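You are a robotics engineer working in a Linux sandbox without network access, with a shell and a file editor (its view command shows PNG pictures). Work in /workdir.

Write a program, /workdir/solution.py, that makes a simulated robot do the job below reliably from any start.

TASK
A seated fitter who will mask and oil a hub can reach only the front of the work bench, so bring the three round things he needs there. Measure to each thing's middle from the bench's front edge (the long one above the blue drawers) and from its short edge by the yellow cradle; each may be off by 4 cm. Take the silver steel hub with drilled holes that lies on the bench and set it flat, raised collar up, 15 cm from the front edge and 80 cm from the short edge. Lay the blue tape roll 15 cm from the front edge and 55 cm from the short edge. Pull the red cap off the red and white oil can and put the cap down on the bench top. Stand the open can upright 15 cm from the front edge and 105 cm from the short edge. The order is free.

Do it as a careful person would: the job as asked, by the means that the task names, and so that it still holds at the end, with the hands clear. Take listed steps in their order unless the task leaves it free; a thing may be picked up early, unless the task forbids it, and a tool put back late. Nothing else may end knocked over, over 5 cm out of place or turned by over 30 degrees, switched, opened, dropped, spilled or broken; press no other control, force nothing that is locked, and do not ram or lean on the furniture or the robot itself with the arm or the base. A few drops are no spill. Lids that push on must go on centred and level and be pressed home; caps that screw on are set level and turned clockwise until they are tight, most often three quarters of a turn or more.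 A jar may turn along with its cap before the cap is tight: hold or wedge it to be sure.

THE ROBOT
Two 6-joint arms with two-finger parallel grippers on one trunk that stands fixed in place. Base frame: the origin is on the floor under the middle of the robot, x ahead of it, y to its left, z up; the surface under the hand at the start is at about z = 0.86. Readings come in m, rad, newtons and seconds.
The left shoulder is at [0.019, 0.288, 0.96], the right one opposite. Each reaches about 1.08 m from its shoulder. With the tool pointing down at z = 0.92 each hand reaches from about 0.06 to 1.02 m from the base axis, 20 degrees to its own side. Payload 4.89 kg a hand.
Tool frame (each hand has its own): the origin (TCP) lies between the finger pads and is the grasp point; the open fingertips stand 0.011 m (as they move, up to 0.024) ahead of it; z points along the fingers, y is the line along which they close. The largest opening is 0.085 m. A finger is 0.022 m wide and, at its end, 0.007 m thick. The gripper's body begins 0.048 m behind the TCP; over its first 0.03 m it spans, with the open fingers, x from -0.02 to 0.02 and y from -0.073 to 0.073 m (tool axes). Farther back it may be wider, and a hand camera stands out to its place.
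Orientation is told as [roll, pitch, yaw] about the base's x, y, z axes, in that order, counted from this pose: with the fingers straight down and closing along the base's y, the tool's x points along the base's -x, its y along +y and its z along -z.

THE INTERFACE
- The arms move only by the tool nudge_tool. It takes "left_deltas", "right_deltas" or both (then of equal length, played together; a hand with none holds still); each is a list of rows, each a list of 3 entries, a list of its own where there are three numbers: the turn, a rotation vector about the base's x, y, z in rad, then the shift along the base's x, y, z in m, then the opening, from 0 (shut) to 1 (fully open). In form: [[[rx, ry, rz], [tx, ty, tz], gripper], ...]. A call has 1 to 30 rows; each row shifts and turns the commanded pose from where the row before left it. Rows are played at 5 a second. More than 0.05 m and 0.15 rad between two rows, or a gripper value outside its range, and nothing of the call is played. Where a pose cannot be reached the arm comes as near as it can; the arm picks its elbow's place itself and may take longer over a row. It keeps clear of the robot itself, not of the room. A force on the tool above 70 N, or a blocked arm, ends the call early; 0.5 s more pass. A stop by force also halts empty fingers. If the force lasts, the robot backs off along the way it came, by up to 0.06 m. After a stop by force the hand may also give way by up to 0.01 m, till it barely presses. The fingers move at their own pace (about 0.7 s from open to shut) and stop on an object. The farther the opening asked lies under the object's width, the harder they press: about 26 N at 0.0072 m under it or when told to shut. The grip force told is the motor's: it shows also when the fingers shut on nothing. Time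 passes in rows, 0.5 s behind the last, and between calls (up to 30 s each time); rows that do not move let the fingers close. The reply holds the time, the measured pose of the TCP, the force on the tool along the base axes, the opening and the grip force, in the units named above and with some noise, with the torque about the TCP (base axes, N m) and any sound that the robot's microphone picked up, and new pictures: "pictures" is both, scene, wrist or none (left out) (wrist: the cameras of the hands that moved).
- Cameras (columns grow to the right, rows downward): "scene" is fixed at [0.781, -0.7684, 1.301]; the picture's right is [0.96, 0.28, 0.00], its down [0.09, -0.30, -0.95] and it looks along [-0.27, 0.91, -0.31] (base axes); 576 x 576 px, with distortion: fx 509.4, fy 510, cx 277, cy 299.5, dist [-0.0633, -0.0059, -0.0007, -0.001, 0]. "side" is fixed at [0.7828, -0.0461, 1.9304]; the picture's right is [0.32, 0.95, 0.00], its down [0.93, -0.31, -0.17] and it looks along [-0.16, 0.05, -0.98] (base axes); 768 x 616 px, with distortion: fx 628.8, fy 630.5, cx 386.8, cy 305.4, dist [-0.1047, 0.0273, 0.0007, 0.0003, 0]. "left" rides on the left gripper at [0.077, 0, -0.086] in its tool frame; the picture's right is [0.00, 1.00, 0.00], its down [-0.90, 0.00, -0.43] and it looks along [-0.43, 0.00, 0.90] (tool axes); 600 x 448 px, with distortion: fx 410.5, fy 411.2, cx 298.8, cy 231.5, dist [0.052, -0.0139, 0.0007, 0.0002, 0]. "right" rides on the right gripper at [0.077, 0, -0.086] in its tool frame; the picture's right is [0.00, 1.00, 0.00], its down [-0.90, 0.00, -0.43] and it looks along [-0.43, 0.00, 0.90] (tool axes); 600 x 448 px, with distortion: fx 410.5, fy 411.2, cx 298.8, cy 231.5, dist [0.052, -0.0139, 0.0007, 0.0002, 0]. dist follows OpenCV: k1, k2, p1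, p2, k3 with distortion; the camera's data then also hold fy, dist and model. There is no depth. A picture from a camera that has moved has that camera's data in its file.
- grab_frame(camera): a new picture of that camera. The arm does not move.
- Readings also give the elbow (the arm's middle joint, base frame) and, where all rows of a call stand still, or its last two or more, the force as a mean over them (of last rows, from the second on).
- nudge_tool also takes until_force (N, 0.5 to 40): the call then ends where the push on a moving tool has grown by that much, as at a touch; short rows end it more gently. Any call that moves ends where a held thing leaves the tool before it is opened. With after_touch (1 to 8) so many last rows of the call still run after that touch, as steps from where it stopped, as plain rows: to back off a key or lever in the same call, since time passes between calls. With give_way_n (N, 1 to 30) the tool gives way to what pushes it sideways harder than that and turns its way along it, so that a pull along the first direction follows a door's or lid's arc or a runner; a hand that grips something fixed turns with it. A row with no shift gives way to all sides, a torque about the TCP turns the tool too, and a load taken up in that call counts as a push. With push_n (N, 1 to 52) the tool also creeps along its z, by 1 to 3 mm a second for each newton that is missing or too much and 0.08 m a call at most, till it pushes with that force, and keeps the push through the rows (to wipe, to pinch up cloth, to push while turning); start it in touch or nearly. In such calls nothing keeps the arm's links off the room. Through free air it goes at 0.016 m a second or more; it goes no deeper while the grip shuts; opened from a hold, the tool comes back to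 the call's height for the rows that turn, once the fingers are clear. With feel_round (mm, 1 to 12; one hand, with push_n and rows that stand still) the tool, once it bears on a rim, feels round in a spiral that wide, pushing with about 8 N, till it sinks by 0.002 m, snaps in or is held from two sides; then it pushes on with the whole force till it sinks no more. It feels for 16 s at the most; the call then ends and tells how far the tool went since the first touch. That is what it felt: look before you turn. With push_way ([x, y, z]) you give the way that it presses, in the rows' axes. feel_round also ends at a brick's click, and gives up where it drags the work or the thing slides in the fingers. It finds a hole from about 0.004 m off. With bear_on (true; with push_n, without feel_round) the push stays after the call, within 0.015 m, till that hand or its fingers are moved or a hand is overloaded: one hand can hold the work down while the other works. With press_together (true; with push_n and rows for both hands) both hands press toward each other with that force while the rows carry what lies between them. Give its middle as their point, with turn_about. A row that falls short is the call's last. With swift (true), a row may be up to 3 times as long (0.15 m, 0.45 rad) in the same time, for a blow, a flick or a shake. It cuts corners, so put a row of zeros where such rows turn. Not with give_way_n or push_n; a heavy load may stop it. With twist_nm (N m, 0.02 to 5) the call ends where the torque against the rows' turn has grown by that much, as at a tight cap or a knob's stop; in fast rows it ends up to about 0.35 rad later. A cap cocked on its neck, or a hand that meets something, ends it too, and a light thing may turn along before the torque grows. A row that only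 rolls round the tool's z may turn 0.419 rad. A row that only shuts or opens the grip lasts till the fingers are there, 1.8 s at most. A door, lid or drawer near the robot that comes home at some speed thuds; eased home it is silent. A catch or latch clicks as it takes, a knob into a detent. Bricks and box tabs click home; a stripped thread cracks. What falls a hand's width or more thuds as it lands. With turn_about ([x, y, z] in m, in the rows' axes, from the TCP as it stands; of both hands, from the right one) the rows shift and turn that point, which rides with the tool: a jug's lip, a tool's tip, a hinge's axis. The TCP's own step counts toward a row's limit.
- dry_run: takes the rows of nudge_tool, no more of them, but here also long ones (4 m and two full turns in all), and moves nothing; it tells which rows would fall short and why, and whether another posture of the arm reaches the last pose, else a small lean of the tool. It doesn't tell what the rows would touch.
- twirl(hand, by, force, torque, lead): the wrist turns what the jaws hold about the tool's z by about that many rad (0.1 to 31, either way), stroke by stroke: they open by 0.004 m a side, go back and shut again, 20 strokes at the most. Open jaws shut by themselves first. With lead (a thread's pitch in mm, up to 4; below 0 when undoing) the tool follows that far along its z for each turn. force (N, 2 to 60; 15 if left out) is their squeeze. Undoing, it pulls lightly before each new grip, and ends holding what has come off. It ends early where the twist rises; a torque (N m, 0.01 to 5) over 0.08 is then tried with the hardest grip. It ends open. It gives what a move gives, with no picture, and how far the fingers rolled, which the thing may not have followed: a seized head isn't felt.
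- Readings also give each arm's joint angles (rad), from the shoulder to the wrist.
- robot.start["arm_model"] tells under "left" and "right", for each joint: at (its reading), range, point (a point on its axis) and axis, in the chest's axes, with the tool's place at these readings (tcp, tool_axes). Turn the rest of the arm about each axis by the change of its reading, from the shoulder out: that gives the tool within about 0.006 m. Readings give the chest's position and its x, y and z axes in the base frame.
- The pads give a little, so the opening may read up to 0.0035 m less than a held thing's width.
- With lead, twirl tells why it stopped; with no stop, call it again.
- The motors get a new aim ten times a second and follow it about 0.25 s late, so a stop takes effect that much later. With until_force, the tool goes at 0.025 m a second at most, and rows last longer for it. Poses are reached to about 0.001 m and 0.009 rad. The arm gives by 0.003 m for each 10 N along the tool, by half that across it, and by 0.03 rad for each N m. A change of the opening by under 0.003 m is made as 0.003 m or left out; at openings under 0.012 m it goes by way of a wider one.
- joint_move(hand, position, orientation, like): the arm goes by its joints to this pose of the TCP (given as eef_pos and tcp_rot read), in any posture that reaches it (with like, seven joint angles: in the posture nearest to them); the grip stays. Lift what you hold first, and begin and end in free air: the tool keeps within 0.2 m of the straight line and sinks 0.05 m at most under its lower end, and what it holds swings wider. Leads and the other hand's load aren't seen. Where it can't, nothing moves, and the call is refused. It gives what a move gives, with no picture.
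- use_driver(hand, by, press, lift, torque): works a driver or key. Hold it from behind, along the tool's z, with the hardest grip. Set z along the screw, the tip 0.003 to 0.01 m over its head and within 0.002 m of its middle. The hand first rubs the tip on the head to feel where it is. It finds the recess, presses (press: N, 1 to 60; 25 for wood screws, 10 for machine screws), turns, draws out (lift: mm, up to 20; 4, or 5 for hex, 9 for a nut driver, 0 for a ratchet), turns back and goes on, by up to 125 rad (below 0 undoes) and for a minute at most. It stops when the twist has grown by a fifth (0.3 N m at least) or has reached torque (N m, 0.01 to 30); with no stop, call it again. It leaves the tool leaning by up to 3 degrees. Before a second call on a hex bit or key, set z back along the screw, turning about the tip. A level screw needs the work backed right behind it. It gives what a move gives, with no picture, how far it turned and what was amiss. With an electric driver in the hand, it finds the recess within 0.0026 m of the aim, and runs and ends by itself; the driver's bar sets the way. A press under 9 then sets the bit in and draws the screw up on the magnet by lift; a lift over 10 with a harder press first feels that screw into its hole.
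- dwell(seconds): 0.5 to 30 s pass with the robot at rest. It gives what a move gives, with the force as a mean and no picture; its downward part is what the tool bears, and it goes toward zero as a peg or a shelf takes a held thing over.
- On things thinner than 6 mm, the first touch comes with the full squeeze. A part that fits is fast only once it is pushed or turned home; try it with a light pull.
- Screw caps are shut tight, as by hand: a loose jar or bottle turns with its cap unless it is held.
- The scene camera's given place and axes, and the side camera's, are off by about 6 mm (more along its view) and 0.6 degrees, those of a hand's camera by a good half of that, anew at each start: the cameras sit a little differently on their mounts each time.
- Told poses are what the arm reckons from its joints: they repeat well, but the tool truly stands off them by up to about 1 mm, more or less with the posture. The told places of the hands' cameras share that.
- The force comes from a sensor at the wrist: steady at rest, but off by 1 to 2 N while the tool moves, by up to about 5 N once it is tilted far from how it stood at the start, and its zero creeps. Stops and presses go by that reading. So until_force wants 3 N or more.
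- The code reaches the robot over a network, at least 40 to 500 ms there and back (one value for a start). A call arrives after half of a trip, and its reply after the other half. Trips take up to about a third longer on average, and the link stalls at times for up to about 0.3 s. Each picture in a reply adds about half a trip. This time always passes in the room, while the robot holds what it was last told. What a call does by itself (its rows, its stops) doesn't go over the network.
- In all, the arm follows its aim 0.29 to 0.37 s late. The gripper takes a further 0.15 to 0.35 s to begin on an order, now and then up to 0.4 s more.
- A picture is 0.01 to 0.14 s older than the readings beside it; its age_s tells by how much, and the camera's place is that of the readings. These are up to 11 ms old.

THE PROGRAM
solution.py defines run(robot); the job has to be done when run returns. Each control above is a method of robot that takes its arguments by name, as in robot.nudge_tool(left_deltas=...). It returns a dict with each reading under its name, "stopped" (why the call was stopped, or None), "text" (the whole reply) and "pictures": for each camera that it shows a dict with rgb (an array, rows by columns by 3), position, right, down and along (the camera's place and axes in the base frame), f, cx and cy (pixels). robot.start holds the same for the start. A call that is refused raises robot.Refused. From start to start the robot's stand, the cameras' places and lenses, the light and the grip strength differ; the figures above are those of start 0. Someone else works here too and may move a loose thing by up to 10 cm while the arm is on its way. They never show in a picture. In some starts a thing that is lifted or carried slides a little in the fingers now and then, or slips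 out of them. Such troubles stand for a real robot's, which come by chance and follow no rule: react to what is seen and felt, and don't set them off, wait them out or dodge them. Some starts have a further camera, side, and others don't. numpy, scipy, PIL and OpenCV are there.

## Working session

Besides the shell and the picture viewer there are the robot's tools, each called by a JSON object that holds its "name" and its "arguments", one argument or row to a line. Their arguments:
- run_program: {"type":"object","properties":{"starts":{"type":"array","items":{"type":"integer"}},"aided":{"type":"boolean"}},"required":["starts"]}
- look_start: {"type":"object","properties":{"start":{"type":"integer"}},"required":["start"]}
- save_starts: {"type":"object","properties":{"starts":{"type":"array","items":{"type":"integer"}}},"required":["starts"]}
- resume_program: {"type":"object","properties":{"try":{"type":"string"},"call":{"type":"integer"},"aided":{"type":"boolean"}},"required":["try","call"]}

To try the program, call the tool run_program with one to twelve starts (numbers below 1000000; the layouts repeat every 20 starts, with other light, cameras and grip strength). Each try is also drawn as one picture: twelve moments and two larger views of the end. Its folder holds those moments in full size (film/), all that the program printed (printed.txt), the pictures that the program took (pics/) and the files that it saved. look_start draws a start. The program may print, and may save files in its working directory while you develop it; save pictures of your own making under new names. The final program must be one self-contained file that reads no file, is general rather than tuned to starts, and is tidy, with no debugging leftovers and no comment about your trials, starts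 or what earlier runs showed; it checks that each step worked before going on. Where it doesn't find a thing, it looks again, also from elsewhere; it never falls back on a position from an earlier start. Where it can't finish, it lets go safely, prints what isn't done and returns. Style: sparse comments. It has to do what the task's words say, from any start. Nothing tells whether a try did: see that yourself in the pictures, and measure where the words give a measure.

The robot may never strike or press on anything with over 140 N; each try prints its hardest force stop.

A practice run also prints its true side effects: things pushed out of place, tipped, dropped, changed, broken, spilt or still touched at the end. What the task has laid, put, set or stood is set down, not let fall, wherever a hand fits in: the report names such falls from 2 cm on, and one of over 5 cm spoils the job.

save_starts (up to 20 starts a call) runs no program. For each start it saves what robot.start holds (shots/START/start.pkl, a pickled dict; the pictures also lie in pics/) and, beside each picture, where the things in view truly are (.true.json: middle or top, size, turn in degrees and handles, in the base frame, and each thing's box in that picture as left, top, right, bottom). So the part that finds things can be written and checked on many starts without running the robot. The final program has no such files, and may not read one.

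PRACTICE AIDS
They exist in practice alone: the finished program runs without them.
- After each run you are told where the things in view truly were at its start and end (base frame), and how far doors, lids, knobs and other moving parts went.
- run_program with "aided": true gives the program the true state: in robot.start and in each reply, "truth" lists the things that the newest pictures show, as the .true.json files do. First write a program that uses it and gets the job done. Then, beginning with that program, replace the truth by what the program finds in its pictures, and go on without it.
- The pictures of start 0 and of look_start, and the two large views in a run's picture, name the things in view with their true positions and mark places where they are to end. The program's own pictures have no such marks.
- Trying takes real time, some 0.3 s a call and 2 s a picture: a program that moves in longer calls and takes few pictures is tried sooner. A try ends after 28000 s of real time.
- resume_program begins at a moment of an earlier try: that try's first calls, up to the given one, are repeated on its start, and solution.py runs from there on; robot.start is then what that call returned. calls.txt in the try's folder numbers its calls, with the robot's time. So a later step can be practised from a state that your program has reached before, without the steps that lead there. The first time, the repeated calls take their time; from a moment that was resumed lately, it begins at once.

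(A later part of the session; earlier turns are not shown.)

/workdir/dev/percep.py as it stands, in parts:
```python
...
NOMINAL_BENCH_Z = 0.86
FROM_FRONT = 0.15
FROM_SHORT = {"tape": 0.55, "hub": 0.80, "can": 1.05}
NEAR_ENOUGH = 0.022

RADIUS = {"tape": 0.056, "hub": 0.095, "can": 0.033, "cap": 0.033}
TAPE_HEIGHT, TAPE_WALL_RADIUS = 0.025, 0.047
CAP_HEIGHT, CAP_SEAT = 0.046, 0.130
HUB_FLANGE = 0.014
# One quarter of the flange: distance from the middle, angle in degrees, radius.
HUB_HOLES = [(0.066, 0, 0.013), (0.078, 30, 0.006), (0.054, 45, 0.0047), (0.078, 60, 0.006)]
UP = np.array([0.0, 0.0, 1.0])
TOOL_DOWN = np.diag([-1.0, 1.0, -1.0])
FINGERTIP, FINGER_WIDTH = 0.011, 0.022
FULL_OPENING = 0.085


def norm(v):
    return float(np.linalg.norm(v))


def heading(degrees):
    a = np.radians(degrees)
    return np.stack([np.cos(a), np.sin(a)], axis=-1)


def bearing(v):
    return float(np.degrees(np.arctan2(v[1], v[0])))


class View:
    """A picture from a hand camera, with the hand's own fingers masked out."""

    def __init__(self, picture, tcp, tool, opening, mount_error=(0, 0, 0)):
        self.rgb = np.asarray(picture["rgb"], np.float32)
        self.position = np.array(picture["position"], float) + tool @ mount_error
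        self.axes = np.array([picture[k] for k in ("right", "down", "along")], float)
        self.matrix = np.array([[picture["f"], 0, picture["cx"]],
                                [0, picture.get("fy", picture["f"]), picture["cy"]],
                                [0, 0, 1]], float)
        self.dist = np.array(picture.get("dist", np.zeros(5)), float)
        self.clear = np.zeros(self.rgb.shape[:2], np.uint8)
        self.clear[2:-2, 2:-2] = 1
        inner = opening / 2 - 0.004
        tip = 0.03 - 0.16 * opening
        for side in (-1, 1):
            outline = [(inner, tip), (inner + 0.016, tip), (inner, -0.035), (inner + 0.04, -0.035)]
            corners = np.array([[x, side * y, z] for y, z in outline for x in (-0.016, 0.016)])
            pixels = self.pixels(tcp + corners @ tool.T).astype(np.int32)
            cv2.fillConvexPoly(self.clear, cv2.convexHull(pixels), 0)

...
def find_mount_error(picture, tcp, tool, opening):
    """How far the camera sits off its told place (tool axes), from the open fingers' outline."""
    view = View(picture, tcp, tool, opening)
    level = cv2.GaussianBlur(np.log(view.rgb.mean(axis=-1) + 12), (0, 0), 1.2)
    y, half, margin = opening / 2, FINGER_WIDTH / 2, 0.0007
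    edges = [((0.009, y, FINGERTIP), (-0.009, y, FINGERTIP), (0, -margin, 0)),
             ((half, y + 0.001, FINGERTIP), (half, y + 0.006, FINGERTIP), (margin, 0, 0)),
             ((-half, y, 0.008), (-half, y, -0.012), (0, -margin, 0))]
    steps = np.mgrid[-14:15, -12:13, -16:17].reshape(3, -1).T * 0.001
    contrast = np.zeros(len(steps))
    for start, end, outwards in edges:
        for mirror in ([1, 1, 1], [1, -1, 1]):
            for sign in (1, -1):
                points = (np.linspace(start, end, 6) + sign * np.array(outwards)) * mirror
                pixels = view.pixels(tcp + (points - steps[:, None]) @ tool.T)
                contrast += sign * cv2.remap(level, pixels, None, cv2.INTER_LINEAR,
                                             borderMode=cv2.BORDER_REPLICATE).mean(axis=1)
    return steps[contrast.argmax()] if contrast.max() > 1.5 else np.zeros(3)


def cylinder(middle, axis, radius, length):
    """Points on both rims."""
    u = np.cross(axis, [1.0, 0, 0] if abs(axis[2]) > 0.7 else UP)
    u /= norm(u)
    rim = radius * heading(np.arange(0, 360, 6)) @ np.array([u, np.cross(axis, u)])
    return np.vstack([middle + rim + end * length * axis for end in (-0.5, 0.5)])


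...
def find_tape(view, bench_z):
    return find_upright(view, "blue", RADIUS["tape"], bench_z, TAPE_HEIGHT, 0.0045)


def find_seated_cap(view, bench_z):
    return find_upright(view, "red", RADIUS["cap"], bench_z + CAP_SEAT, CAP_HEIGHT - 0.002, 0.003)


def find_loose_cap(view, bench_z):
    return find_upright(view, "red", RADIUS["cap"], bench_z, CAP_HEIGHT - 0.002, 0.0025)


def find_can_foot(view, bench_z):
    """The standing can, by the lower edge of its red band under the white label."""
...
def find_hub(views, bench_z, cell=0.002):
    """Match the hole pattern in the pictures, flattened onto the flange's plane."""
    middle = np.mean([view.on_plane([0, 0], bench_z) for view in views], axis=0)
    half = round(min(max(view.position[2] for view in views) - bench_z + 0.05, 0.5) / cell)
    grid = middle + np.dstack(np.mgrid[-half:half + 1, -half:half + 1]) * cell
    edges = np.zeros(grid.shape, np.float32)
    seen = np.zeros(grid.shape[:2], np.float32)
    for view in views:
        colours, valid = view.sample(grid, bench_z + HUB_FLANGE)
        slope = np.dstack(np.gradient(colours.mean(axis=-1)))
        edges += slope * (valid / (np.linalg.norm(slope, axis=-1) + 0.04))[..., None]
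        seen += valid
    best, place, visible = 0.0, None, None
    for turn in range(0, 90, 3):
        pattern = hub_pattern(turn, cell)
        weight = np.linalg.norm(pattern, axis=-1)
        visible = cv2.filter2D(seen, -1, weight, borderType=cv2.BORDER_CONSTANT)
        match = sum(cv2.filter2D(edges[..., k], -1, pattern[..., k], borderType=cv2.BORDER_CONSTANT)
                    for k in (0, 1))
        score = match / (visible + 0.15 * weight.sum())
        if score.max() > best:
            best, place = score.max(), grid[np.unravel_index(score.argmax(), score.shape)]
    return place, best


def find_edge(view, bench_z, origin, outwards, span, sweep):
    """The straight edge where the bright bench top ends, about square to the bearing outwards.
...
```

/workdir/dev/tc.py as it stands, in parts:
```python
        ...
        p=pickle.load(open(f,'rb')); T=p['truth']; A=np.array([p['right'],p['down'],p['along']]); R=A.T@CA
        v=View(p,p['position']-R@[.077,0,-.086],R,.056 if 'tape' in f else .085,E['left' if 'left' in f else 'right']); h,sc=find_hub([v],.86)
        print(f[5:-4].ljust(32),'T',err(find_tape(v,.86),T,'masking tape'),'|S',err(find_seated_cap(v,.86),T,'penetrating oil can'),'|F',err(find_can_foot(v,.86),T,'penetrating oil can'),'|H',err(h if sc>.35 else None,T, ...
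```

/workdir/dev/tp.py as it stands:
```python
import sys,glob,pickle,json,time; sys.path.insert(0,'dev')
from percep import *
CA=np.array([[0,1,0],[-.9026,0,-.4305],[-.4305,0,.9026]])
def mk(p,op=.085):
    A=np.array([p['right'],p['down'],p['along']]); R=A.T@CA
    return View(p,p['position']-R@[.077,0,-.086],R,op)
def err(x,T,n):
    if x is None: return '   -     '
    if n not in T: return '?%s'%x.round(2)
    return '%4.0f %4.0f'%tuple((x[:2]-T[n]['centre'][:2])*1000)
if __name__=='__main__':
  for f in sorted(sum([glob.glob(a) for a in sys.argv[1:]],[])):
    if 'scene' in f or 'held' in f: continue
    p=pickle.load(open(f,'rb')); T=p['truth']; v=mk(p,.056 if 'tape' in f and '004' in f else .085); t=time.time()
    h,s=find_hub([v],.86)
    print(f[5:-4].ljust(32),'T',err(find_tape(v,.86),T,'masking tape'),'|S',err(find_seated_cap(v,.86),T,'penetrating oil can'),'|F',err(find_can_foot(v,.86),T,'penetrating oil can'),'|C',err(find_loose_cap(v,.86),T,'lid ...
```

View /tmp/a.png

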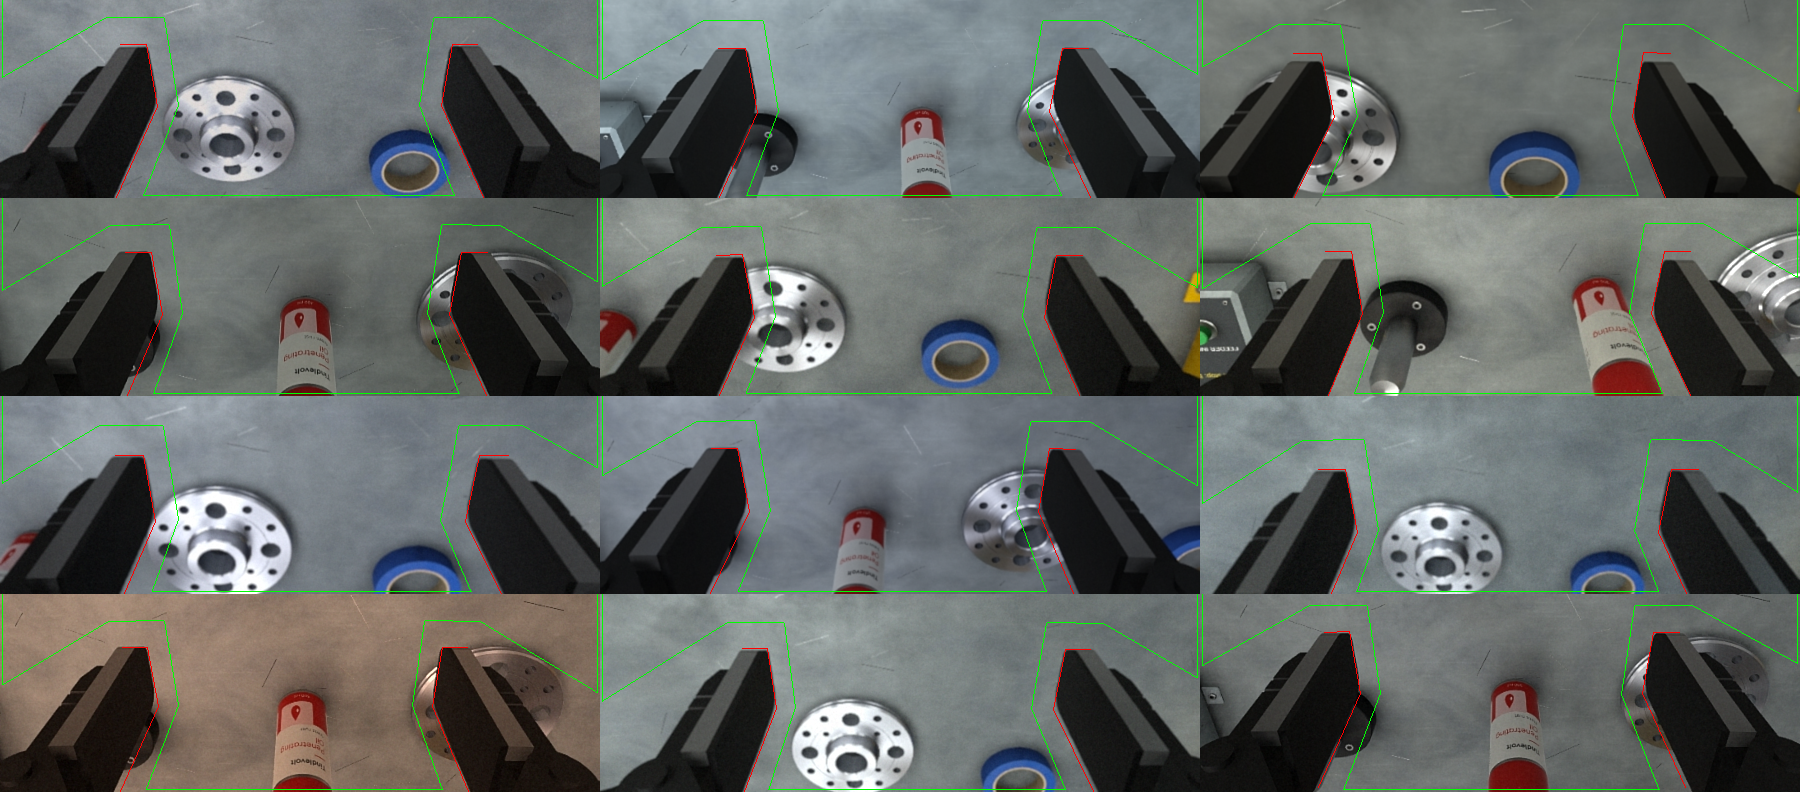

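```bash
cd /workdir && python3 - <<'EOF'
s=open('dev/percep.py').read()
s=s.replace('''mount_error=(0, 0, 0)):
        self.rgb = np.asarray(picture["rgb"], np.float32)
''','''mount_error=(0, 0, 0), gains=1.0):
        self.rgb = (np.asarray(picture["rgb"]) * gains).astype(np.float32)
''')
a=s.index("    contrast = np.zeros(len(steps))"); b=s.index("def cylinder(")
s=s[:a]+'''
    def brightness(points):
        pixels = view.pixels(tcp + (points - steps[:, None]) @ tool.T)
        return cv2.remap(level, pixels, None, cv2.INTER_LINEAR, borderMode=cv2.BORDER_REPLICATE)

    contrast = np.zeros(len(steps))
    for start, end, outwards in edges:
        line = np.linspace(start, end, 6)
        for mirror in ([1, 1, 1], [1, -1, 1]):
            rise = brightness((line + outwards) * mirror) - brightness((line - outwards) * mirror)
            contrast += np.sqrt(np.maximum(rise.mean(axis=1), 0))
    return steps[contrast.argmax()] if contrast.max() > 3 else np.zeros(3)


'''+s[b:]
s=s.replace("y, half, margin = opening / 2, FINGER_WIDTH / 2, 0.0007","y, half, margin = opening / 2, 0.0106, 0.0006")
s=s.replace("FINGERTIP, FINGER_WIDTH = 0.011, 0.022\n","FINGERTIP = 0.011\n")
s=s.replace("    best, place, visible = 0.0, None, None\n","    best, place = 0.34, None\n").replace("    return place, best\n","    return place\n")
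open('dev/percep.py','w').write(s)
EOF
sed -i 's/h,sc=find_hub(\[v\],.86)/h=find_hub([v],.86); sc=1/' dev/tc.py; sed -i 's/h,s=find_hub(\[v\],.86)/h=find_hub([v],.86); s=0/' dev/tp.py; python3 dev/tc.py | cut -c1-110
cat > dev/motion.py <<'EOF'


class Setback(Exception):
    """A step did not work out."""


def tool_axes(yaw, lean=0.0, spin=0.0):
    """Fingers down, spun about themselves, then leant towards the bearing yaw (degrees)."""
    return Rotation.from_euler("ZYZ", [yaw, -lean, spin], degrees=True).as_matrix() @ TOOL_DOWN


def eased(count):
    """Shares of a move for so many rows, starting and ending slowly."""
    return np.diff(0.5 - 0.5 * np.cos(np.linspace(0, np.pi, count + 1)))


def gap_to_path(point, start, end):
    way = end - start
    share = np.clip((point - start) @ way / max(way @ way, 1e-9), 0, 1)
    return norm(point - start - share * way)


class Arm:
    def __init__(self, robot, side, readings):
        self.robot, self.side, self.readings = robot, side, readings
        start = robot.start
        self.base = np.array(start["arm_model"][side]["point"][0]) + start["chest position"]
        self.upright_joints = list(start[side + "_joint angles"])
        self.grip = 1.0
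        picture = start["pictures"].get(side) or robot.grab_frame(camera=side)["pictures"][side]
        self.mount_error = find_mount_error(picture, self.position, self.tool, self.opening)
        rgb = np.asarray(picture["rgb"])
        grey = np.median(rgb[len(rgb) // 3:2 * len(rgb) // 3], axis=(0, 1))
        self.gains = np.array([0.97, 1.0, 1.02]) * grey.mean() / np.maximum(grey, 1)

    @property
    def position(self):
        return np.array(self.readings[self.side + "_eef_pos"], float)

    @property
    def tool(self):
        return Rotation.from_euler("xyz", self.readings[self.side + "_tcp_rot"]).as_matrix() @ TOOL_DOWN

    @property
    def opening(self):
        return self.readings[self.side + "_opening"]

    @property
    def force(self):
        return np.array(self.readings[self.side + "_ft_force"], float)

    @property
    def wrist_flipped(self):
        return self.readings[self.side + "_joint angles"][5] * self.upright_joints[5] < 0

    def rows(self, shift, turn, shares):
        return [[(np.array(turn) * s).tolist(), (np.array(shift) * s).tolist(), self.grip] for s in shares]

    def play(self, rows, **options):
        for first in range(0, len(rows), 30):
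            reply = self.robot.nudge_tool(**{self.side + "_deltas": rows[first:first + 30]}, **options)
            self.readings.update(reply)
            if reply["stopped"]:
                return False
        return True

    def move(self, position, tool=None, speed=0.045, **options):
        """A straight move, at most speed metres a row; tells whether it ran without a stop."""
        shift = np.asarray(position) - self.position
        turn = np.zeros(3) if tool is None else Rotation.from_matrix(tool @ self.tool.T).as_rotvec()
        count = int(np.pi / 2 * max(norm(shift) / speed, norm(turn) / 0.14)) + 1
        return self.play(self.rows(shift, turn, eased(count)), **options)

    def go(self, position, tool=None, speed=0.045):
        if not self.move(position, tool, speed) or norm(self.position - position) > 0.012:
            raise Setback(f"the {self.side} hand did not get to {np.round(position, 2)}")

    def feel(self, position, force=4.0, speed=0.005):
        """Move until a touch that is still there on going on; tells whether there was one."""
        for _ in range(6):
            before = self.position
            if self.move(position, speed=speed, until_force=force):
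                return False
            if norm(self.position - before) < 0.002:
                break
        return True

    def set_opening(self, width):
        self.grip = float(np.clip(width / FULL_OPENING, 0, 1))
        self.play(self.rows(np.zeros(3), np.zeros(3), [0, 0, 0]))

    def holds(self, width):
        return self.grip == 0 and abs(self.opening - width) < 0.006

    def steady_force(self):
        self.readings.update(self.robot.dwell(seconds=0.5))
        return self.force

    def look(self):
        picture = self.robot.grab_frame(camera=self.side)["pictures"][self.side]
        return View(picture, self.position, self.tool, self.opening, self.mount_error, self.gains)

    def stretch(self, position, lean=0.0):
        """The span of upper arm and forearm for this place, the tool leaning outwards."""
        s, c = np.sin(np.radians(lean)), np.cos(np.radians(lean))
        offset = np.asarray(position) - self.base
        out = np.sqrt(max(offset[:2] @ offset[:2] - WRIST_OFFSET ** 2, 0))
        return np.hypot(out - HAND_LENGTH * s - WRIST_LINK * c, offset[2] + HAND_LENGTH * c - WRIST_LINK * s)

    def within_reach(self, position, lean=0.0):
        position = np.array(position, float)
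        inwards = np.append(self.base[:2] - position[:2], 0)
        for share in np.arange(0, 0.6, 0.005):
            if self.stretch(position + share * inwards, lean) < MAX_STRETCH:
                break
        return position + share * inwards

    def facing(self, xy):
        return bearing(xy[:2] - self.base[:2])

    def change_posture(self, position, tool, joints):
        angles = Rotation.from_matrix(tool @ TOOL_DOWN.T).as_euler("xyz")
        self.readings.update(self.robot.joint_move(
            hand=self.side, position=np.asarray(position).tolist(), orientation=angles.tolist(), like=joints))
        if norm(self.position - position) > 0.012:
            raise Setback(f"the {self.side} arm did not change its posture")


class Job:
    def __init__(self, robot):
        self.robot = robot
        self.readings = dict(robot.start)
        self.left = Arm(robot, "left", self.readings)
        self.right = Arm(robot, "right", self.readings)
        self.arms = (self.left, self.right)
        self.bench_z = NOMINAL_BENCH_Z
        self.goal, self.place = {}, {}
        self.cap_state = "on the can"
        self.hub_lifts_failed = 0

    def above(self, xy, height):
        return np.array([xy[0], xy[1], self.bench_z + height])

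    # Getting about

    def rise(self, arm):
        if arm.position[2] < self.bench_z + TRAVEL_HEIGHT - 0.01:
            lean = np.degrees(np.arccos(np.clip(-arm.tool[2, 2], -1, 1)))
            if arm.position[2] < self.bench_z + 0.065:
                arm.move(self.above(arm.position, 0.075))
            arm.move(arm.within_reach(self.above(arm.position, TRAVEL_HEIGHT), lean))

    def park(self, arm):
        self.rise(arm)
        if arm.wrist_flipped:
            turning_place = self.turning_place(arm)
            arm.go(turning_place)
            arm.change_posture(turning_place, tool_axes(0), arm.upright_joints)
        home = self.above(arm.base[:2] * [1, 0.85] + [0.38, 0], 0.34)
        if norm(arm.position - home) > 0.02:
            arm.go(home, tool_axes(0))

    def turning_place(self, arm):
        return self.above(arm.base[:2] * [1, 0.7] + [0.52, 0], 0.36)

    def travel(self, arm, position, yaw, lean=0.0):
        """Go over the tops of the things on the bench, then down to the position."""
        tool = tool_axes(yaw, lean)
        turned = Rotation.from_matrix(tool @ arm.tool.T).magnitude() > 0.3
        if turned or norm((arm.position - position)[:2]) > 0.03:
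            self.rise(arm)
            if position[2] < self.bench_z + TRAVEL_HEIGHT:
                arm.go(arm.within_reach(self.above(position, TRAVEL_HEIGHT), lean), tool)
        arm.go(position, tool)

    def nearer_arm(self, xy):
        arm, other = sorted(self.arms, key=lambda a: norm(xy - a.base[:2]))
        self.park(other)
        return arm

    def route(self, name, start, goal):
        """Waypoints that keep a carried thing off the other things."""
        radius = RADIUS[name] + (0.03 if name == "hub" else 0.015)
        others = [(xy, min(radius + RADIUS[other], norm(xy - start) - 0.003, norm(xy - goal) - 0.003))
                  for other, xy in self.place.items() if other != name]
        aside = heading(bearing(goal - start) + 90)
        detours = [[start + share * (goal - start) + side * offset * aside, goal]
                   for offset in (0.03, 0.06, 0.09, 0.12) for share in (0.5, 0.25, 0.75, 0) for side in (1, -1)]
        for points in [[goal]] + detours:
            legs = list(zip([start] + points, points))
            if all(gap_to_path(xy, a, b) >= room for xy, room in others for a, b in legs):
                return points
        raise Setback(f"there is no free way for the {name}")

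    # Looking

    def measure_bench(self):
        x = self.left.base[0] + 0.44
        for forward, outward in ((0, 0.18), (-0.1, 0.3), (0.1, 0.3), (-0.05, 0.05), (0, 0.42)):
            self.travel(self.right, self.above([x + forward, self.right.base[1] + 0.12], 0.39), 0)
            self.travel(self.left, self.above([x + forward, self.left.base[1] + outward], 0.39), 0)
            views = self.left.look(), self.right.look()
            if self.read_edges(*views):
                self.touch_bench()
                if self.read_edges(*views):
                    return
        raise Setback("the bench's corner was not found")

    def read_edges(self, corner_view, other_view):
        pieces = [find_edge(view, self.bench_z, view.position[:2], 180, (-0.3, 0.2), 20)
                  for view in (corner_view, other_view)]
        if any(piece is None for piece in pieces):
            return False
        near, far = (piece.mean(axis=0) for piece in pieces)
        lengthwise = bearing(near - far)
        along, inwards = heading(lengthwise), heading(lengthwise - 90)
        if np.abs((np.vstack(pieces) - near) @ inwards).max() > 0.015:
            return False
        short = find_edge(corner_view, self.bench_z, near, lengthwise, (-0.25, -0.01), 2)
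        if short is None:
            return False
        corner = near + along * ((short.mean(axis=0) - near) @ along)
        self.goal = {name: corner + FROM_FRONT * inwards - d * along for name, d in FROM_SHORT.items()}
        return True

    def touch_bench(self):
        arm = self.left
        self.travel(arm, self.above(self.goal["tape"], 0.06), 0)
        if not arm.feel(self.above(arm.position, -0.04)):
            raise Setback("the bench top was not felt")
        self.bench_z = arm.position[2] - FINGERTIP

    def detect(self, name, view):
        if name == "tape":
            return find_tape(view, self.bench_z)
        if name == "hub":
            return find_hub([view], self.bench_z)
        if name == "cap":
            return find_loose_cap(view, self.bench_z)
        xy = find_can_foot(view, self.bench_z)
        return find_seated_cap(view, self.bench_z) if xy is None and self.cap_state == "on the can" else xy

    def search(self, name):
        """Look where the thing was last seen, else behind its goal, then round about."""
        expected = self.place.get(name)
        if expected is None:
            expected = self.goal.get(name, self.goal["can"]) + [0.22, 0]
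        for offset in ((0, 0), (0.08, 0.12), (0.08, -0.12), (-0.12, 0), (0.2, 0),
                       (0, 0.3), (0, -0.3), (0.2, 0.3), (0.2, -0.3), (0, 0.6), (0, -0.6)):
            spot = np.clip(expected + offset, [0.5, -0.7], [1.0, 0.6])
            arm = self.nearer_arm(spot)
            lean = 12 if spot[0] > 0.7 else 0
            stand = [max(spot[0] - (0.22 if lean else 0.14), 0.42), spot[1]]
            self.travel(arm, arm.within_reach(self.above(stand, 0.29)), 0, lean)
            xy = self.detect(name, arm.look())
            if xy is not None:
                self.place[name] = xy
                return xy
        self.place.pop(name, None)
        raise Setback(f"the {name} was not found")

    def at_goal(self, name):
        return np.abs(self.search(name) - self.goal[name]).max() < NEAR_ENOUGH

    # One hand from above

    def reach_down(self, arm, name, height, aside=0.0):
        """Hover until the picture agrees with the aim, then feel down. Gives the TCP's offset."""
        for _ in range(6):
            xy = self.place[name]
            yaw = arm.facing(xy)
            offset = aside * heading(yaw + 90)
            hover = self.above(xy + offset, height + 0.05)
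            lean = next((a for a in (0, 8, 16, 24) if arm.stretch(hover, a) < MAX_STRETCH - 0.01), 30)
            self.travel(arm, hover, yaw, lean)
            seen = self.detect(name, arm.look())
            if seen is None:
                raise Setback(f"the {name} is no longer under the hand")
            self.place[name] = seen
            if norm(seen - xy) < 0.004:
                target = self.above(seen + offset, height)
                if arm.feel(target, 5) and arm.position[2] > target[2] + 0.004:
                    raise Setback(f"the fingers met something above the {name}")
                return offset
        raise Setback(f"the {name} does not keep its place")

    def carry(self, arm, name, width, position, speed=0.02):
        if not arm.move(position, speed=speed) or not arm.holds(width):
            raise Setback(f"the {name} slipped or met something")

    def set_down(self, arm, height):
        """Lower until the bench bears the load; the TCP stood at height when it took it up."""
        arm.feel(self.above(arm.position, height - 0.008), speed=0.003)

    def move_tape(self):
        arm, height = self.left, 0.028
        self.park(self.right)
        arm.grip = 0.65
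        offset = self.reach_down(arm, "tape", height, TAPE_WALL_RADIUS)
        arm.set_opening(0)
        if not arm.holds(TAPE_WALL):
            raise Setback("the fingers missed the tape's wall")
        self.carry(arm, "tape", TAPE_WALL, arm.position + LIFT * UP, 0.008)
        for xy in self.route("tape", self.place["tape"], self.goal["tape"]):
            self.carry(arm, "tape", TAPE_WALL, self.above(xy + offset, height + LIFT))
        self.set_down(arm, height)
        arm.set_opening(0.05)
        self.place["tape"] = self.goal["tape"]

    # The can: the right hand holds its body from the side, the left takes the cap

    def grip_can(self):
        arm = self.right
        tool, forwards = tool_axes(SIDE_YAW, 85, 180), heading(SIDE_YAW)
        self.park(self.left)
        self.rise(arm)
        arm.grip = 1.0
        arm.go(self.turning_place(arm), tool_axes(0))
        arm.change_posture(self.turning_place(arm), tool, SIDE_JOINTS)
        stand_offs = [0.16, 0.10, 0.065]
        stage = 0
        for _ in range(10):
            xy = self.place["can"]
            stand_off = min(stand_offs[stage], max(xy[0] - SIDE_NEAREST_X, 0.065))
            target = self.above(xy - stand_off * forwards, CAN_GRIP_HEIGHT + (0.04, 0.015, 0)[stage])
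            if arm.position[2] > target[2] + 0.1:
                arm.go([*target[:2], arm.position[2]], tool)
            ahead = (arm.position - target)[:2] @ forwards
            if ahead > 0.01:
                arm.go(arm.position - ahead * np.append(forwards, 0))
            arm.go(target, tool, 0.03)
            seen = self.detect("can", arm.look())
            if seen is None:
                raise Setback("the can is no longer in front of the hand")
            self.place["can"] = seen
            stage = stage + 1 if norm(seen - xy) < (0.03, 0.015, 0.006)[stage] else min(stage, 1)
            if stage == len(stand_offs):
                break
        else:
            raise Setback("the can does not keep its place")
        target = self.above(self.place["can"], CAN_GRIP_HEIGHT)
        if arm.feel(target) and norm(arm.position - target) > 0.005:
            raise Setback("the fingers met something on the way to the can")
        empty = arm.steady_force()[2]
        arm.set_opening(0)
        if not arm.holds(CAN_WIDTH):
            raise Setback("the fingers missed the can")
        return empty

    def carry_can(self, empty):
        arm = self.right
        self.carry(arm, "can", CAN_WIDTH, arm.position + LIFT * UP, 0.006)
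        for xy in self.route("can", self.place["can"], self.goal["can"]):
            start = arm.position[:2]
            for stop in np.linspace(start, xy, int(norm(xy - start) / 0.05) + 2)[1:]:
                self.carry(arm, "can", CAN_WIDTH, self.above(stop, CAN_GRIP_HEIGHT + LIFT), 0.015)
                self.place["can"] = stop
                if empty - arm.steady_force()[2] < 0.5 * CAN_WEIGHT:
                    raise Setback("the can slid down in the fingers")
        self.set_down(arm, CAN_GRIP_HEIGHT)

    def cap_spot(self):
        """The nearest free spot, in the left hand's reach and out of the other things' ways."""
        can = self.place["can"]
        lanes = [(self.place.get(name, self.goal[name]), self.goal[name], RADIUS[name] + 0.095)
                 for name in ("hub", "tape")]
        spots = [can + distance * heading(angle) for distance in (0.14, 0.16, 0.19)
                 for angle in range(0, 91, 5)]
        spots = [xy for xy in spots if self.left.stretch(self.above(xy, 0.21), CAP_LEAN) < MAX_STRETCH + 0.005]
        return max(spots, key=lambda xy: min([0] + [gap_to_path(xy, a, b) - room for a, b, room in lanes]))

    def pull_cap(self):
        arm, height = self.left, CAP_SEAT + CAP_GRIP_HEIGHT
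        xy = self.right.position[:2]
        yaw = arm.facing(xy)
        spot = self.cap_spot()
        arm.grip = 1.0
        for clearance, back in ((0.10, 0.05), (0.055, 0.0)):
            self.travel(arm, self.above(xy - back * heading(yaw), height + clearance), yaw, CAP_LEAN)
            xy = find_seated_cap(arm.look(), self.bench_z)
            if xy is None or norm(xy - self.right.position[:2]) > 0.02:
                raise Setback("the cap is not upright over the holding hand")
        target = self.above(xy, height)
        if arm.feel(target, 5) and arm.position[2] > target[2] + 0.004:
            raise Setback("the fingers met the top of the cap")
        empty = arm.steady_force()[2]
        arm.set_opening(0)
        if not arm.holds(CAN_WIDTH):
            raise Setback("the fingers missed the cap")
        arm.move(arm.position + 0.012 * UP, speed=0.003)
        if empty - arm.steady_force()[2] > 0.7 * CAN_WEIGHT:
            arm.feel(target)
            raise Setback("the cap did not come off")
        self.cap_state = "loose"
        self.place["cap"] = spot
        self.carry(arm, "cap", CAN_WIDTH, target + 0.05 * UP, 0.012)
        self.carry(arm, "cap", CAN_WIDTH, self.above(spot, height + 0.05), 0.03)
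        self.carry(arm, "cap", CAN_WIDTH, self.above(spot, CAP_GRIP_HEIGHT + 0.03), 0.03)
        self.set_down(arm, CAP_GRIP_HEIGHT)
        if not arm.holds(CAN_WIDTH):
            raise Setback("the cap slipped")
        arm.set_opening(FULL_OPENING)
        self.cap_state = "put down"

    def move_can(self):
        empty = self.grip_can()
        if np.abs(self.place["can"] - self.goal["can"]).max() > 0.01:
            self.carry_can(empty)
        if self.cap_state == "on the can":
            self.pull_cap()
            self.park(self.left)
        self.let_go(self.right)

    # The hub: too heavy for one grip, so both hands press on its rim

    def both(self, left_shift, right_shift, speed, **options):
        count = min(int(np.pi / 2 * max(norm(left_shift), norm(right_shift)) / speed) + 1, 30)
        reply = self.robot.nudge_tool(left_deltas=self.left.rows(left_shift, np.zeros(3), eased(count)),
                                      right_deltas=self.right.rows(right_shift, np.zeros(3), eased(count)),
                                      **options)
        self.readings.update(reply)
        return not reply["stopped"]

    def beside_hub(self, distance, height):
        return [self.above(self.place["hub"] + [0, side * distance], height) for side in (1, -1)]

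    def both_beside_hub(self, distance, height, speed, **options):
        shifts = [p - arm.position for arm, p in zip(self.arms, self.beside_hub(distance, height))]
        return self.both(*shifts, speed, **options)

    def hub_in_reach(self, margin=0.0):
        places = self.beside_hub(HUB_STAND_OFF, HUB_HOVER)
        return all(arm.stretch(p) < MAX_STRETCH - margin for arm, p in zip(self.arms, places))

    def draw_hub_closer(self):
        """Hook the shut fingers into the bore and draw the hub to where both hands reach it."""
        arm = self.nearer_arm(self.place["hub"])
        arm.grip = 0.0
        self.reach_down(arm, "hub", 0.036)
        way = self.route("hub", self.place["hub"], self.goal["hub"])[0] - self.place["hub"]
        for _ in range(20):
            if not self.hub_in_reach(0.03):
                self.place["hub"] = self.place["hub"] + 0.01 * way / norm(way)
        arm.move(self.above(self.place["hub"], 0.036), speed=0.005, until_force=40)
        arm.move(arm.position - 0.006 * np.append(way / norm(way), 0))
        self.search("hub")

    def flank_hub(self):
        for arm, position in zip(self.arms, self.beside_hub(0.2, TRAVEL_HEIGHT)):
            self.park(arm)
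            arm.grip = 1.0
        for arm, position in zip(self.arms, self.beside_hub(0.16, TRAVEL_HEIGHT)):
            arm.go(arm.within_reach(position), tool_axes(-90))
        for _ in range(5):
            xy = self.place["hub"]
            if not self.hub_in_reach() or not self.both_beside_hub(HUB_STAND_OFF, HUB_HOVER, 0.035):
                raise Setback("the hands did not get to the hub")
            seen = find_hub([arm.look() for arm in self.arms], self.bench_z)
            if seen is None:
                raise Setback("the hub is no longer between the hands")
            self.place["hub"] = seen
            if norm(seen - xy) < 0.008:
                break
        else:
            raise Setback("the hub does not keep its place")
        for _ in range(3):
            if self.both_beside_hub(HUB_STAND_OFF, HUB_HOLD_HEIGHT + 0.001, 0.005, until_force=5):
                return
        raise Setback("the fingers met something beside the hub")

    def hub_forces(self, empty):
        """The squeeze between the hands and the weight that they bear."""
        left, right = np.array([self.left.steady_force(), self.right.force]) - empty
        return (left[1] - right[1]) / 2, -(left[2] + right[2])

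    def move_hub(self):
        if not self.hub_in_reach(0.005):
            self.draw_hub_closer()
        self.flank_hub()
        route = self.route("hub", self.place["hub"], self.goal["hub"])
        empty = np.array([self.left.steady_force(), self.right.force])
        inwards, pressed = np.array([0.0, -1.0, 0.0]), 0.004
        try:
            self.both_beside_hub(RADIUS["hub"] - pressed, HUB_HOLD_HEIGHT, 0.004)
            for _ in range(4):
                missing = HUB_SQUEEZE - self.hub_forces(empty)[0]
                step = min(missing * 0.0003, 0.01, 0.022 - pressed)
                if missing < 4:
                    break
                self.both(step * inwards, -step * inwards, 0.003)
                pressed += step
            else:
                raise Setback("the hands found no hold on the hub's rim")
            self.carry_hub(route, empty)
        finally:
            self.lower_hub(empty)
            self.both(-(pressed + 0.015) * inwards, (pressed + 0.015) * inwards, 0.006)
            self.both(0.07 * UP, 0.07 * UP, 0.03)

    def carry_hub(self, route, empty):
        lifting = self.hub_lifts_failed < 3
        if lifting:
            self.both((LIFT + HUB_SAG) * UP, (LIFT + HUB_SAG) * UP, 0.004)
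        for xy in route:
            start = self.place["hub"]
            for stop in np.linspace(start, xy, int(norm(xy - start) / 0.1) + 2):
                shift = np.append(stop - (self.left.position + self.right.position)[:2] / 2, 0)
                arrived = norm(shift) < 0.005 or self.both(shift, shift, 0.016)
                self.place["hub"] = (self.left.position + self.right.position)[:2] / 2
                squeeze, weight = self.hub_forces(empty)
                if not arrived or squeeze < 0.5 * HUB_SQUEEZE or (lifting and weight < 0.8 * HUB_WEIGHT):
                    self.hub_lifts_failed += 1
                    raise Setback("the hub slipped or met something")

    def lower_hub(self, empty):
        for _ in range(5):
            weight = self.hub_forces(empty)[1]
            if weight < 5:
                return
            height = min(arm.position[2] for arm in self.arms) - self.bench_z - HUB_HOLD_HEIGHT
            down = -(max(height, 0) + HUB_SAG * weight / HUB_WEIGHT) * UP
            self.both(down, down, 0.003, until_force=float(np.clip(weight / 2, 4, 14)))

    # The whole job

    def let_go(self, arm):
        """Set down whatever the hand holds, open it and draw it clear."""
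        if arm.grip == 0 and arm.opening > 0.005:
            self.set_down(arm, CAN_GRIP_HEIGHT if arm.wrist_flipped else 0.028)
        if arm.wrist_flipped:
            if arm.grip < 1:
                arm.set_opening(FULL_OPENING)
            if arm.position[2] < self.bench_z + TRAVEL_HEIGHT - 0.01:
                back = np.clip(arm.position[0] - SIDE_NEAREST_X, 0, 0.08)
                arm.move(arm.position - back * np.append(heading(SIDE_YAW), 0), speed=0.015)
        elif arm.grip == 0 and arm.opening > 0.005:
            arm.set_opening(arm.opening + 0.03)
        self.park(arm)

    def clear_hands(self):
        for arm in self.arms:
            try:
                self.let_go(arm)
            except (Setback, self.robot.Refused) as trouble:
                print(f"While clearing the hands: {trouble}")

    def finish(self, name):
        """Work on one thing until a fresh look shows it done; tells whether it had to be moved."""
        if name == "cap":
            if self.cap_state == "on the can":
                raise Setback("the cap is still on the can")
            self.search("cap")
            return True
        if self.at_goal(name) and (name != "can" or self.cap_state != "on the can"):
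            return True
        {"tape": self.move_tape, "can": self.move_can, "hub": self.move_hub}[name]()
        return False

    def work(self, open_items):
        self.measure_bench()
        for name in ("can", "hub"):
            try:
                self.search(name)
            except Setback as trouble:
                print(f"At the first look {trouble}")
        tries = dict.fromkeys(open_items, 0)
        for _ in range(3):
            undisturbed = True
            for name in tries:
                if name not in open_items:
                    open_items.append(name)
                while name in open_items and tries[name] < MAX_TRIES:
                    try:
                        if self.finish(name):
                            open_items.remove(name)
                            continue
                    except (Setback, self.robot.Refused) as trouble:
                        print(f"Setback: {trouble}")
                        self.clear_hands()
                    tries[name] += 1
                    undisturbed = False
            if undisturbed:
                return


def run(robot):
    job = Job(robot)
    open_items = ["tape", "can", "cap", "hub"]
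    try:
        job.work(open_items)
    except (Setback, robot.Refused) as trouble:
        print(f"Gave up: {trouble}")
    finally:
        job.clear_hands()
    print("Not done: " + ", ".join(open_items) if open_items else "All done.")
EOF
python3 - <<'EOF'
s=open('/workdir/dev/percep.py').read()
s=s.replace("TAPE_HEIGHT, TAPE_WALL_RADIUS = 0.025, 0.047\nCAP_HEIGHT, CAP_SEAT = 0.046, 0.130\nHUB_FLANGE = 0.014\n","""TAPE_HEIGHT, TAPE_WALL, TAPE_WALL_RADIUS = 0.025, 0.019, 0.047
CAN_WIDTH, CAN_WEIGHT, CAN_GRIP_HEIGHT = 0.065, 3.4, 0.083
CAP_HEIGHT, CAP_SEAT, CAP_GRIP_HEIGHT, CAP_LEAN = 0.046, 0.130, 0.026, 25
HUB_FLANGE, HUB_WEIGHT, HUB_SQUEEZE, HUB_SAG = 0.014, 30.0, 50.0, 0.009
HUB_STAND_OFF, HUB_HOVER, HUB_HOLD_HEIGHT = 0.113, 0.065, 0.0128
""")
s=s.replace("FULL_OPENING = 0.085\n","""FULL_OPENING = 0.085
HAND_LENGTH, WRIST_LINK, WRIST_OFFSET, MAX_STRETCH = 0.242, 0.1, 0.133, 0.792
TRAVEL_HEIGHT, LIFT = 0.26, 0.018
# The level grip, camera on top, needs the wrist flipped and room in front of the trunk.
SIDE_JOINTS, SIDE_YAW, SIDE_NEAREST_X = [0, 0.3, 0, 1.9, 0.6, -1.3, 0], -10, 0.49
""")
open('/workdir/dev/percep.py','w').write(s)
EOF
cat > dev/logwrap.py <<'EOF'


# ---- development wrapper ----
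import pickle as _pk, sys as _sys
_run=run; _log=open('log.txt','w')
class _P:
    def __init__(s,r): s.r=r; s.start=r.start; s.Refused=r.Refused; s.n=0; s.T={}; s.t=0
    def __getattr__(s,k):
        def f(**a):
            fr=_sys._getframe(1); names=[]
            while fr and len(names)<5:
                if fr.f_code.co_name not in ('play','move','go','run','<listcomp>','work'): names.append(fr.f_code.co_name)
                if fr.f_code.co_name=='run': break
                fr=fr.f_back
            rep=getattr(s.r,k)(**a); s.n+=1; s.t=rep.get('time',s.t)
            for t in rep.get('truth') or []:
                if 'centre' in t and 'tilt' in t:
                    o=s.T.get(t['name'])
                    if o and norm(np.array(o['centre'])-t['centre'])>.002: print('   TRUE',t['name'],t['centre'],t['yaw'],t['tilt'],file=_log)
                    s.T[t['name']]=t
            hs=[h for h in ('left','right') if h+'_deltas' in a or a.get('hand')==h] or (['left','right'] if k=='dwell' else [])
            txt=' | '.join('%s %s F%s o%.4f/%.0f'%(h[0],rep[h+'_eef_pos'],rep[h+'_ft_force'],rep[h+'_opening'],rep[h+'_finger_force']) for h in hs).replace(', ',' ')
            snd=[l for l in rep['text'].split('\n') if 'sound' in l.lower() or 'hear' in l.lower()]
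            print(s.n,s.t,'<'.join(names[:3]),a.get('camera',''),txt,(rep['stopped'] or '')[11:62],*snd,file=_log,flush=True)
            return rep
        return f
def _wrap(n):
    g=globals()[n]
    def f(*a,**k):
        r=g(*a,**k); print('     ',n,r if r is None or isinstance(r,tuple) else np.round(r,4),file=_log)
        if r is None: _pk.dump([vars(v) for v in a[0]] if isinstance(a[0],list) else vars(a[0]),open('miss_%s_%d.pkl'%(n,_p.n),'wb'))
        return r
    globals()[n]=f
for _n in ('find_tape','find_hub','find_seated_cap','find_loose_cap','find_can_foot','find_mount_error'): _wrap(_n)
def run(robot):
    global _p
    _p=_P(robot); _run(_p)
EOF
cat > dev/build.sh <<'EOF'
cd /workdir; cat dev/percep.py dev/motion.py "$@" > solution.py; python3 -m py_compile solution.py
EOF
sh dev/build.sh dev/logwrap.py
```

```text
0 [-1. -1.  1.] [-3. -1.  4.] | 1 [ 6. -4. -3.] [ 2.  3. -4.] | 2 [-1.  5.  8.] [ 0. -1.  4.]
3 [2. 3. 0.] [ 4. -3.  1.] | 4 [0. 0. 5.] [ 1. -2.  4.] | 5 [ 4. -1.  4.] [ 2. -1.  0.]
6 [ 2. -1. -1.] [ 2. -1. -6.] | 7 [0. 0. 7.] [-4.  0.  4.] | 8 [-1. -1.  0.] [3. 1. 5.]
9 [3. 3. 3.] [ 1. -2. -1.] | 10 [ 7. -3. -4.] [ 4. -3.  4.] | 11 [-1. -4. -4.] [-2.  1.  1.]
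12 [ 5. -1.  1.] [2. 3. 0.] | 13 [-1.  0.  5.] [-1.  0.  0.] | 14 [-3. -4. 11.] [-1.  2.  4.]
15 [ 3. -2. 10.] [ 4.  1. -2.] | 16 [1. 0. 0.] [ 2. -4. -5.] | 17 [ 3. -4.  0.] [-2. -1. -1.]
18 [-2.  1. 10.] [0. 2. 1.] | 19 [4. 3. 2.] [ 0.  2. -1.] | 
004_start0/v04_right_can         T    -      |S   -1    0 |F    -      |H   -2   -1 1.00
004_start0/v07_left_side         T    -      |S    5   -3 |F    3   -2 |H    -      1.00
004_start0/v14_left_hub          T    -      |S    -      |F    -      |H   -2    1 1.00
004_start0/v21_left_tape         T   -1    1 |S    -      |F    -      |H    -      1.00

004_start2/v04_right_can         T    -      |S    -      |F    -      |H   -2   -2 1.00
004_start2/v07_left_side         T    -      |S    2   -6 |F    0   -4 |H    -      1.00
004_start2/v14_left_hub          T    -      |S    -      |F    -      |H   -2    1 1.00
004_start2/v21_left_tape         T   -1   -1 |S    -      |F    -      |H    -      1.00

004_start4/v04_right_can         T    -      |S   -0    0 |F    -      |H   -0   -2 1.00
004_start4/v07_left_side         T    -      |S    2   -6 |F    1   -5 |H    -      1.00
004_start4/v14_left_hub          T    -      |S    -      |F    -      |H   -4   -1 1.00
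004_start4/v21_left_tape         T   -0    1 |S    -      |F    -      |H    -      1.00
005_start4/v00_right_canside     T    -      |S   -1   -1 |F    0   -0 |H    -      1.00
005_start4/v01_right_canside     T    -      |S    1   -1 |F    1   -0 |H    -      1.00
```

{"name": "run_program", "arguments": {
  "starts": [0,4,25,15],
  "aided": true
}}

```text
start 0: the program crashed; ended at 38 s after 17 calls; force stops 0; side effects: none; picture: runs/006_start0/film.png
truly, at the start (base frame, m): drilled steel hub middle [0.82, 0.06, 0.877], turned -90.0 degrees; work bench top [0.84, -0.25, 0.86], turned -90.0 degrees; masking tape middle [0.88, 0.32, 0.872], turned -90.0 degrees; penetrating oil can middle [0.83, -0.18, 0.941], turned -90.0 degrees
truly, at the end (base frame, m): drilled steel hub middle [0.82, 0.06, 0.877], turned -90.0 degrees; work bench top [0.84, -0.25, 0.86], turned -90.0 degrees; masking tape middle [0.88, 0.32, 0.872], turned -90.0 degrees; penetrating oil can middle [0.83, -0.18, 0.941], turned -90.0 degrees
truly, parts that move: left bench drawer slides from 0 (shut) to 340 (open) mm: 0 at the start, 0 to 0 on the way, 0 at the end
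Traceback (most recent call last):
  File "solution.py", line 898, in run
    _p=_P(robot); _run(_p)
                  ~~~~^^^^
  File "solution.py", line 856, in run
    job.work(open_items)
    ~~~~~~~~^^^^^^^^^^^^
  File "solution.py", line 838, in work
    while name in open_items and tries[name] < MAX_TRIES:
                                               ^^^^^^^^^
NameError: name 'MAX_TRIES' is not defined

start 4: the program crashed; ended at 34 s after 16 calls; force stops 0; side effects: none; picture: runs/006_start4/film.png
truly, at the start (base frame, m): drilled steel hub middle [0.82, -0.04, 0.877], turned -90.0 degrees; work bench top [0.84, -0.35, 0.86], turned -90.0 degrees; masking tape middle [0.88, 0.22, 0.872], turned -90.0 degrees; penetrating oil can middle [0.83, -0.28, 0.941], turned -90.0 degrees; lid middle [0.83, -0.28, 1.013], turned -90.0 degrees
truly, at the end (base frame, m): drilled steel hub middle [0.82, -0.04, 0.877], turned -90.0 degrees; work bench top [0.84, -0.35, 0.86], turned -90.0 degrees; masking tape middle [0.88, 0.22, 0.872], turned -90.0 degrees; penetrating oil can middle [0.83, -0.28, 0.941], turned -90.0 degrees; lid middle [0.83, -0.28, 1.013], turned -90.0 degrees
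truly, parts that move: left bench drawer slides from 0 (shut) to 340 (open) mm: 0 at the start, 0 to 0 on the way, 0 at the end
Traceback (most recent call last):
  File "solution.py", line 898, in run
    _p=_P(robot); _run(_p)
                  ~~~~^^^^
  File "solution.py", line 856, in run
    job.work(open_items)
    ~~~~~~~~^^^^^^^^^^^^
  File "solution.py", line 838, in work
    while name in open_items and tries[name] < MAX_TRIES:
                                               ^^^^^^^^^
NameError: name 'MAX_TRIES' is not defined

start 25: the program crashed; ended at 39 s after 16 calls; force stops 0; side effects: none; picture: runs/006_start25/film.png
truly, at the start (base frame, m): drilled steel hub middle [0.82, 0.01, 0.877], turned -90.0 degrees; work bench top [0.84, -0.3, 0.86], turned -90.0 degrees; masking tape middle [0.88, 0.27, 0.872], turned -90.0 degrees; penetrating oil can middle [0.83, -0.23, 0.941], turned -90.0 degrees; lid middle [0.83, -0.23, 1.013], turned -90.0 degrees
truly, at the end (base frame, m): drilled steel hub middle [0.82, 0.01, 0.877], turned -90.0 degrees; work bench top [0.84, -0.3, 0.86], turned -90.0 degrees; masking tape middle [0.88, 0.27, 0.872], turned -90.0 degrees; penetrating oil can middle [0.83, -0.23, 0.941], turned -90.0 degrees; lid middle [0.83, -0.23, 1.013], turned -90.0 degrees
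truly, parts that move: left bench drawer slides from 0 (shut) to 340 (open) mm: 0 at the start, 0 to 0 on the way, 0 at the end
Traceback (most recent call last):
  File "solution.py", line 898, in run
    _p=_P(robot); _run(_p)
                  ~~~~^^^^
  File "solution.py", line 856, in run
    job.work(open_items)
    ~~~~~~~~^^^^^^^^^^^^
  File "solution.py", line 838, in work
    while name in open_items and tries[name] < MAX_TRIES:
                                               ^^^^^^^^^
NameError: name 'MAX_TRIES' is not defined

start 15: the program crashed; ended at 38 s after 16 calls; force stops 0; side effects: none; picture: runs/006_start15/film.png
truly, at the start (base frame, m): drilled steel hub middle [0.82, 0.01, 0.877], turned -90.0 degrees; work bench top [0.84, -0.3, 0.86], turned -90.0 degrees; masking tape middle [0.88, 0.27, 0.872], turned -90.0 degrees; penetrating oil can middle [0.83, -0.23, 0.941], turned -90.0 degrees; lid middle [0.83, -0.23, 1.013], turned -90.0 degrees
truly, at the end (base frame, m): drilled steel hub middle [0.82, 0.01, 0.877], turned -90.0 degrees; work bench top [0.84, -0.3, 0.86], turned -90.0 degrees; masking tape middle [0.88, 0.27, 0.872], turned -90.0 degrees; penetrating oil can middle [0.83, -0.23, 0.941], turned -90.0 degrees; lid middle [0.83, -0.23, 1.013], turned -90.0 degrees
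truly, parts that move: left bench drawer slides from 0 (shut) to 340 (open) mm: 0 at the start, 0 to 0 on the way, 0 at the end
Traceback (most recent call last):
  File "solution.py", line 898, in run
    _p=_P(robot); _run(_p)
                  ~~~~^^^^
  File "solution.py", line 856, in run
    job.work(open_items)
    ~~~~~~~~^^^^^^^^^^^^
  File "solution.py", line 838, in work
    while name in open_items and tries[name] < MAX_TRIES:
                                               ^^^^^^^^^
NameError: name 'MAX_TRIES' is not defined
```

```bash
cd /workdir && sed -i 's/^NEAR_ENOUGH = 0.022/NEAR_ENOUGH = 0.022\nMAX_TRIES = 7/' dev/percep.py && cat >> dev/build.sh <<'EOF'
python3 - <<'PY'
import ast,builtins
t=ast.parse(open('solution.py').read()); d=set(dir(builtins)); u=set()
for n in ast.walk(t):
    if isinstance(n,ast.Name): (u if isinstance(n.ctx,ast.Load) else d).add(n.id)
    elif isinstance(n,(ast.FunctionDef,ast.ClassDef,ast.ExceptHandler)): d.add(n.name)
    elif isinstance(n,ast.arg): d.add(n.arg)
    elif isinstance(n,ast.alias): d.add(n.asname or n.name)
at={n.attr for n in ast.walk(t) if isinstance(n,ast.Attribute)}
print('undefined',u-d,'unused',d-u-at-set(dir(builtins))-{None,'run','__init__','__getattr__'})
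PY
EOF
sh dev/build.sh dev/logwrap.py
```

```text
undefined set() unused {'_'}
```

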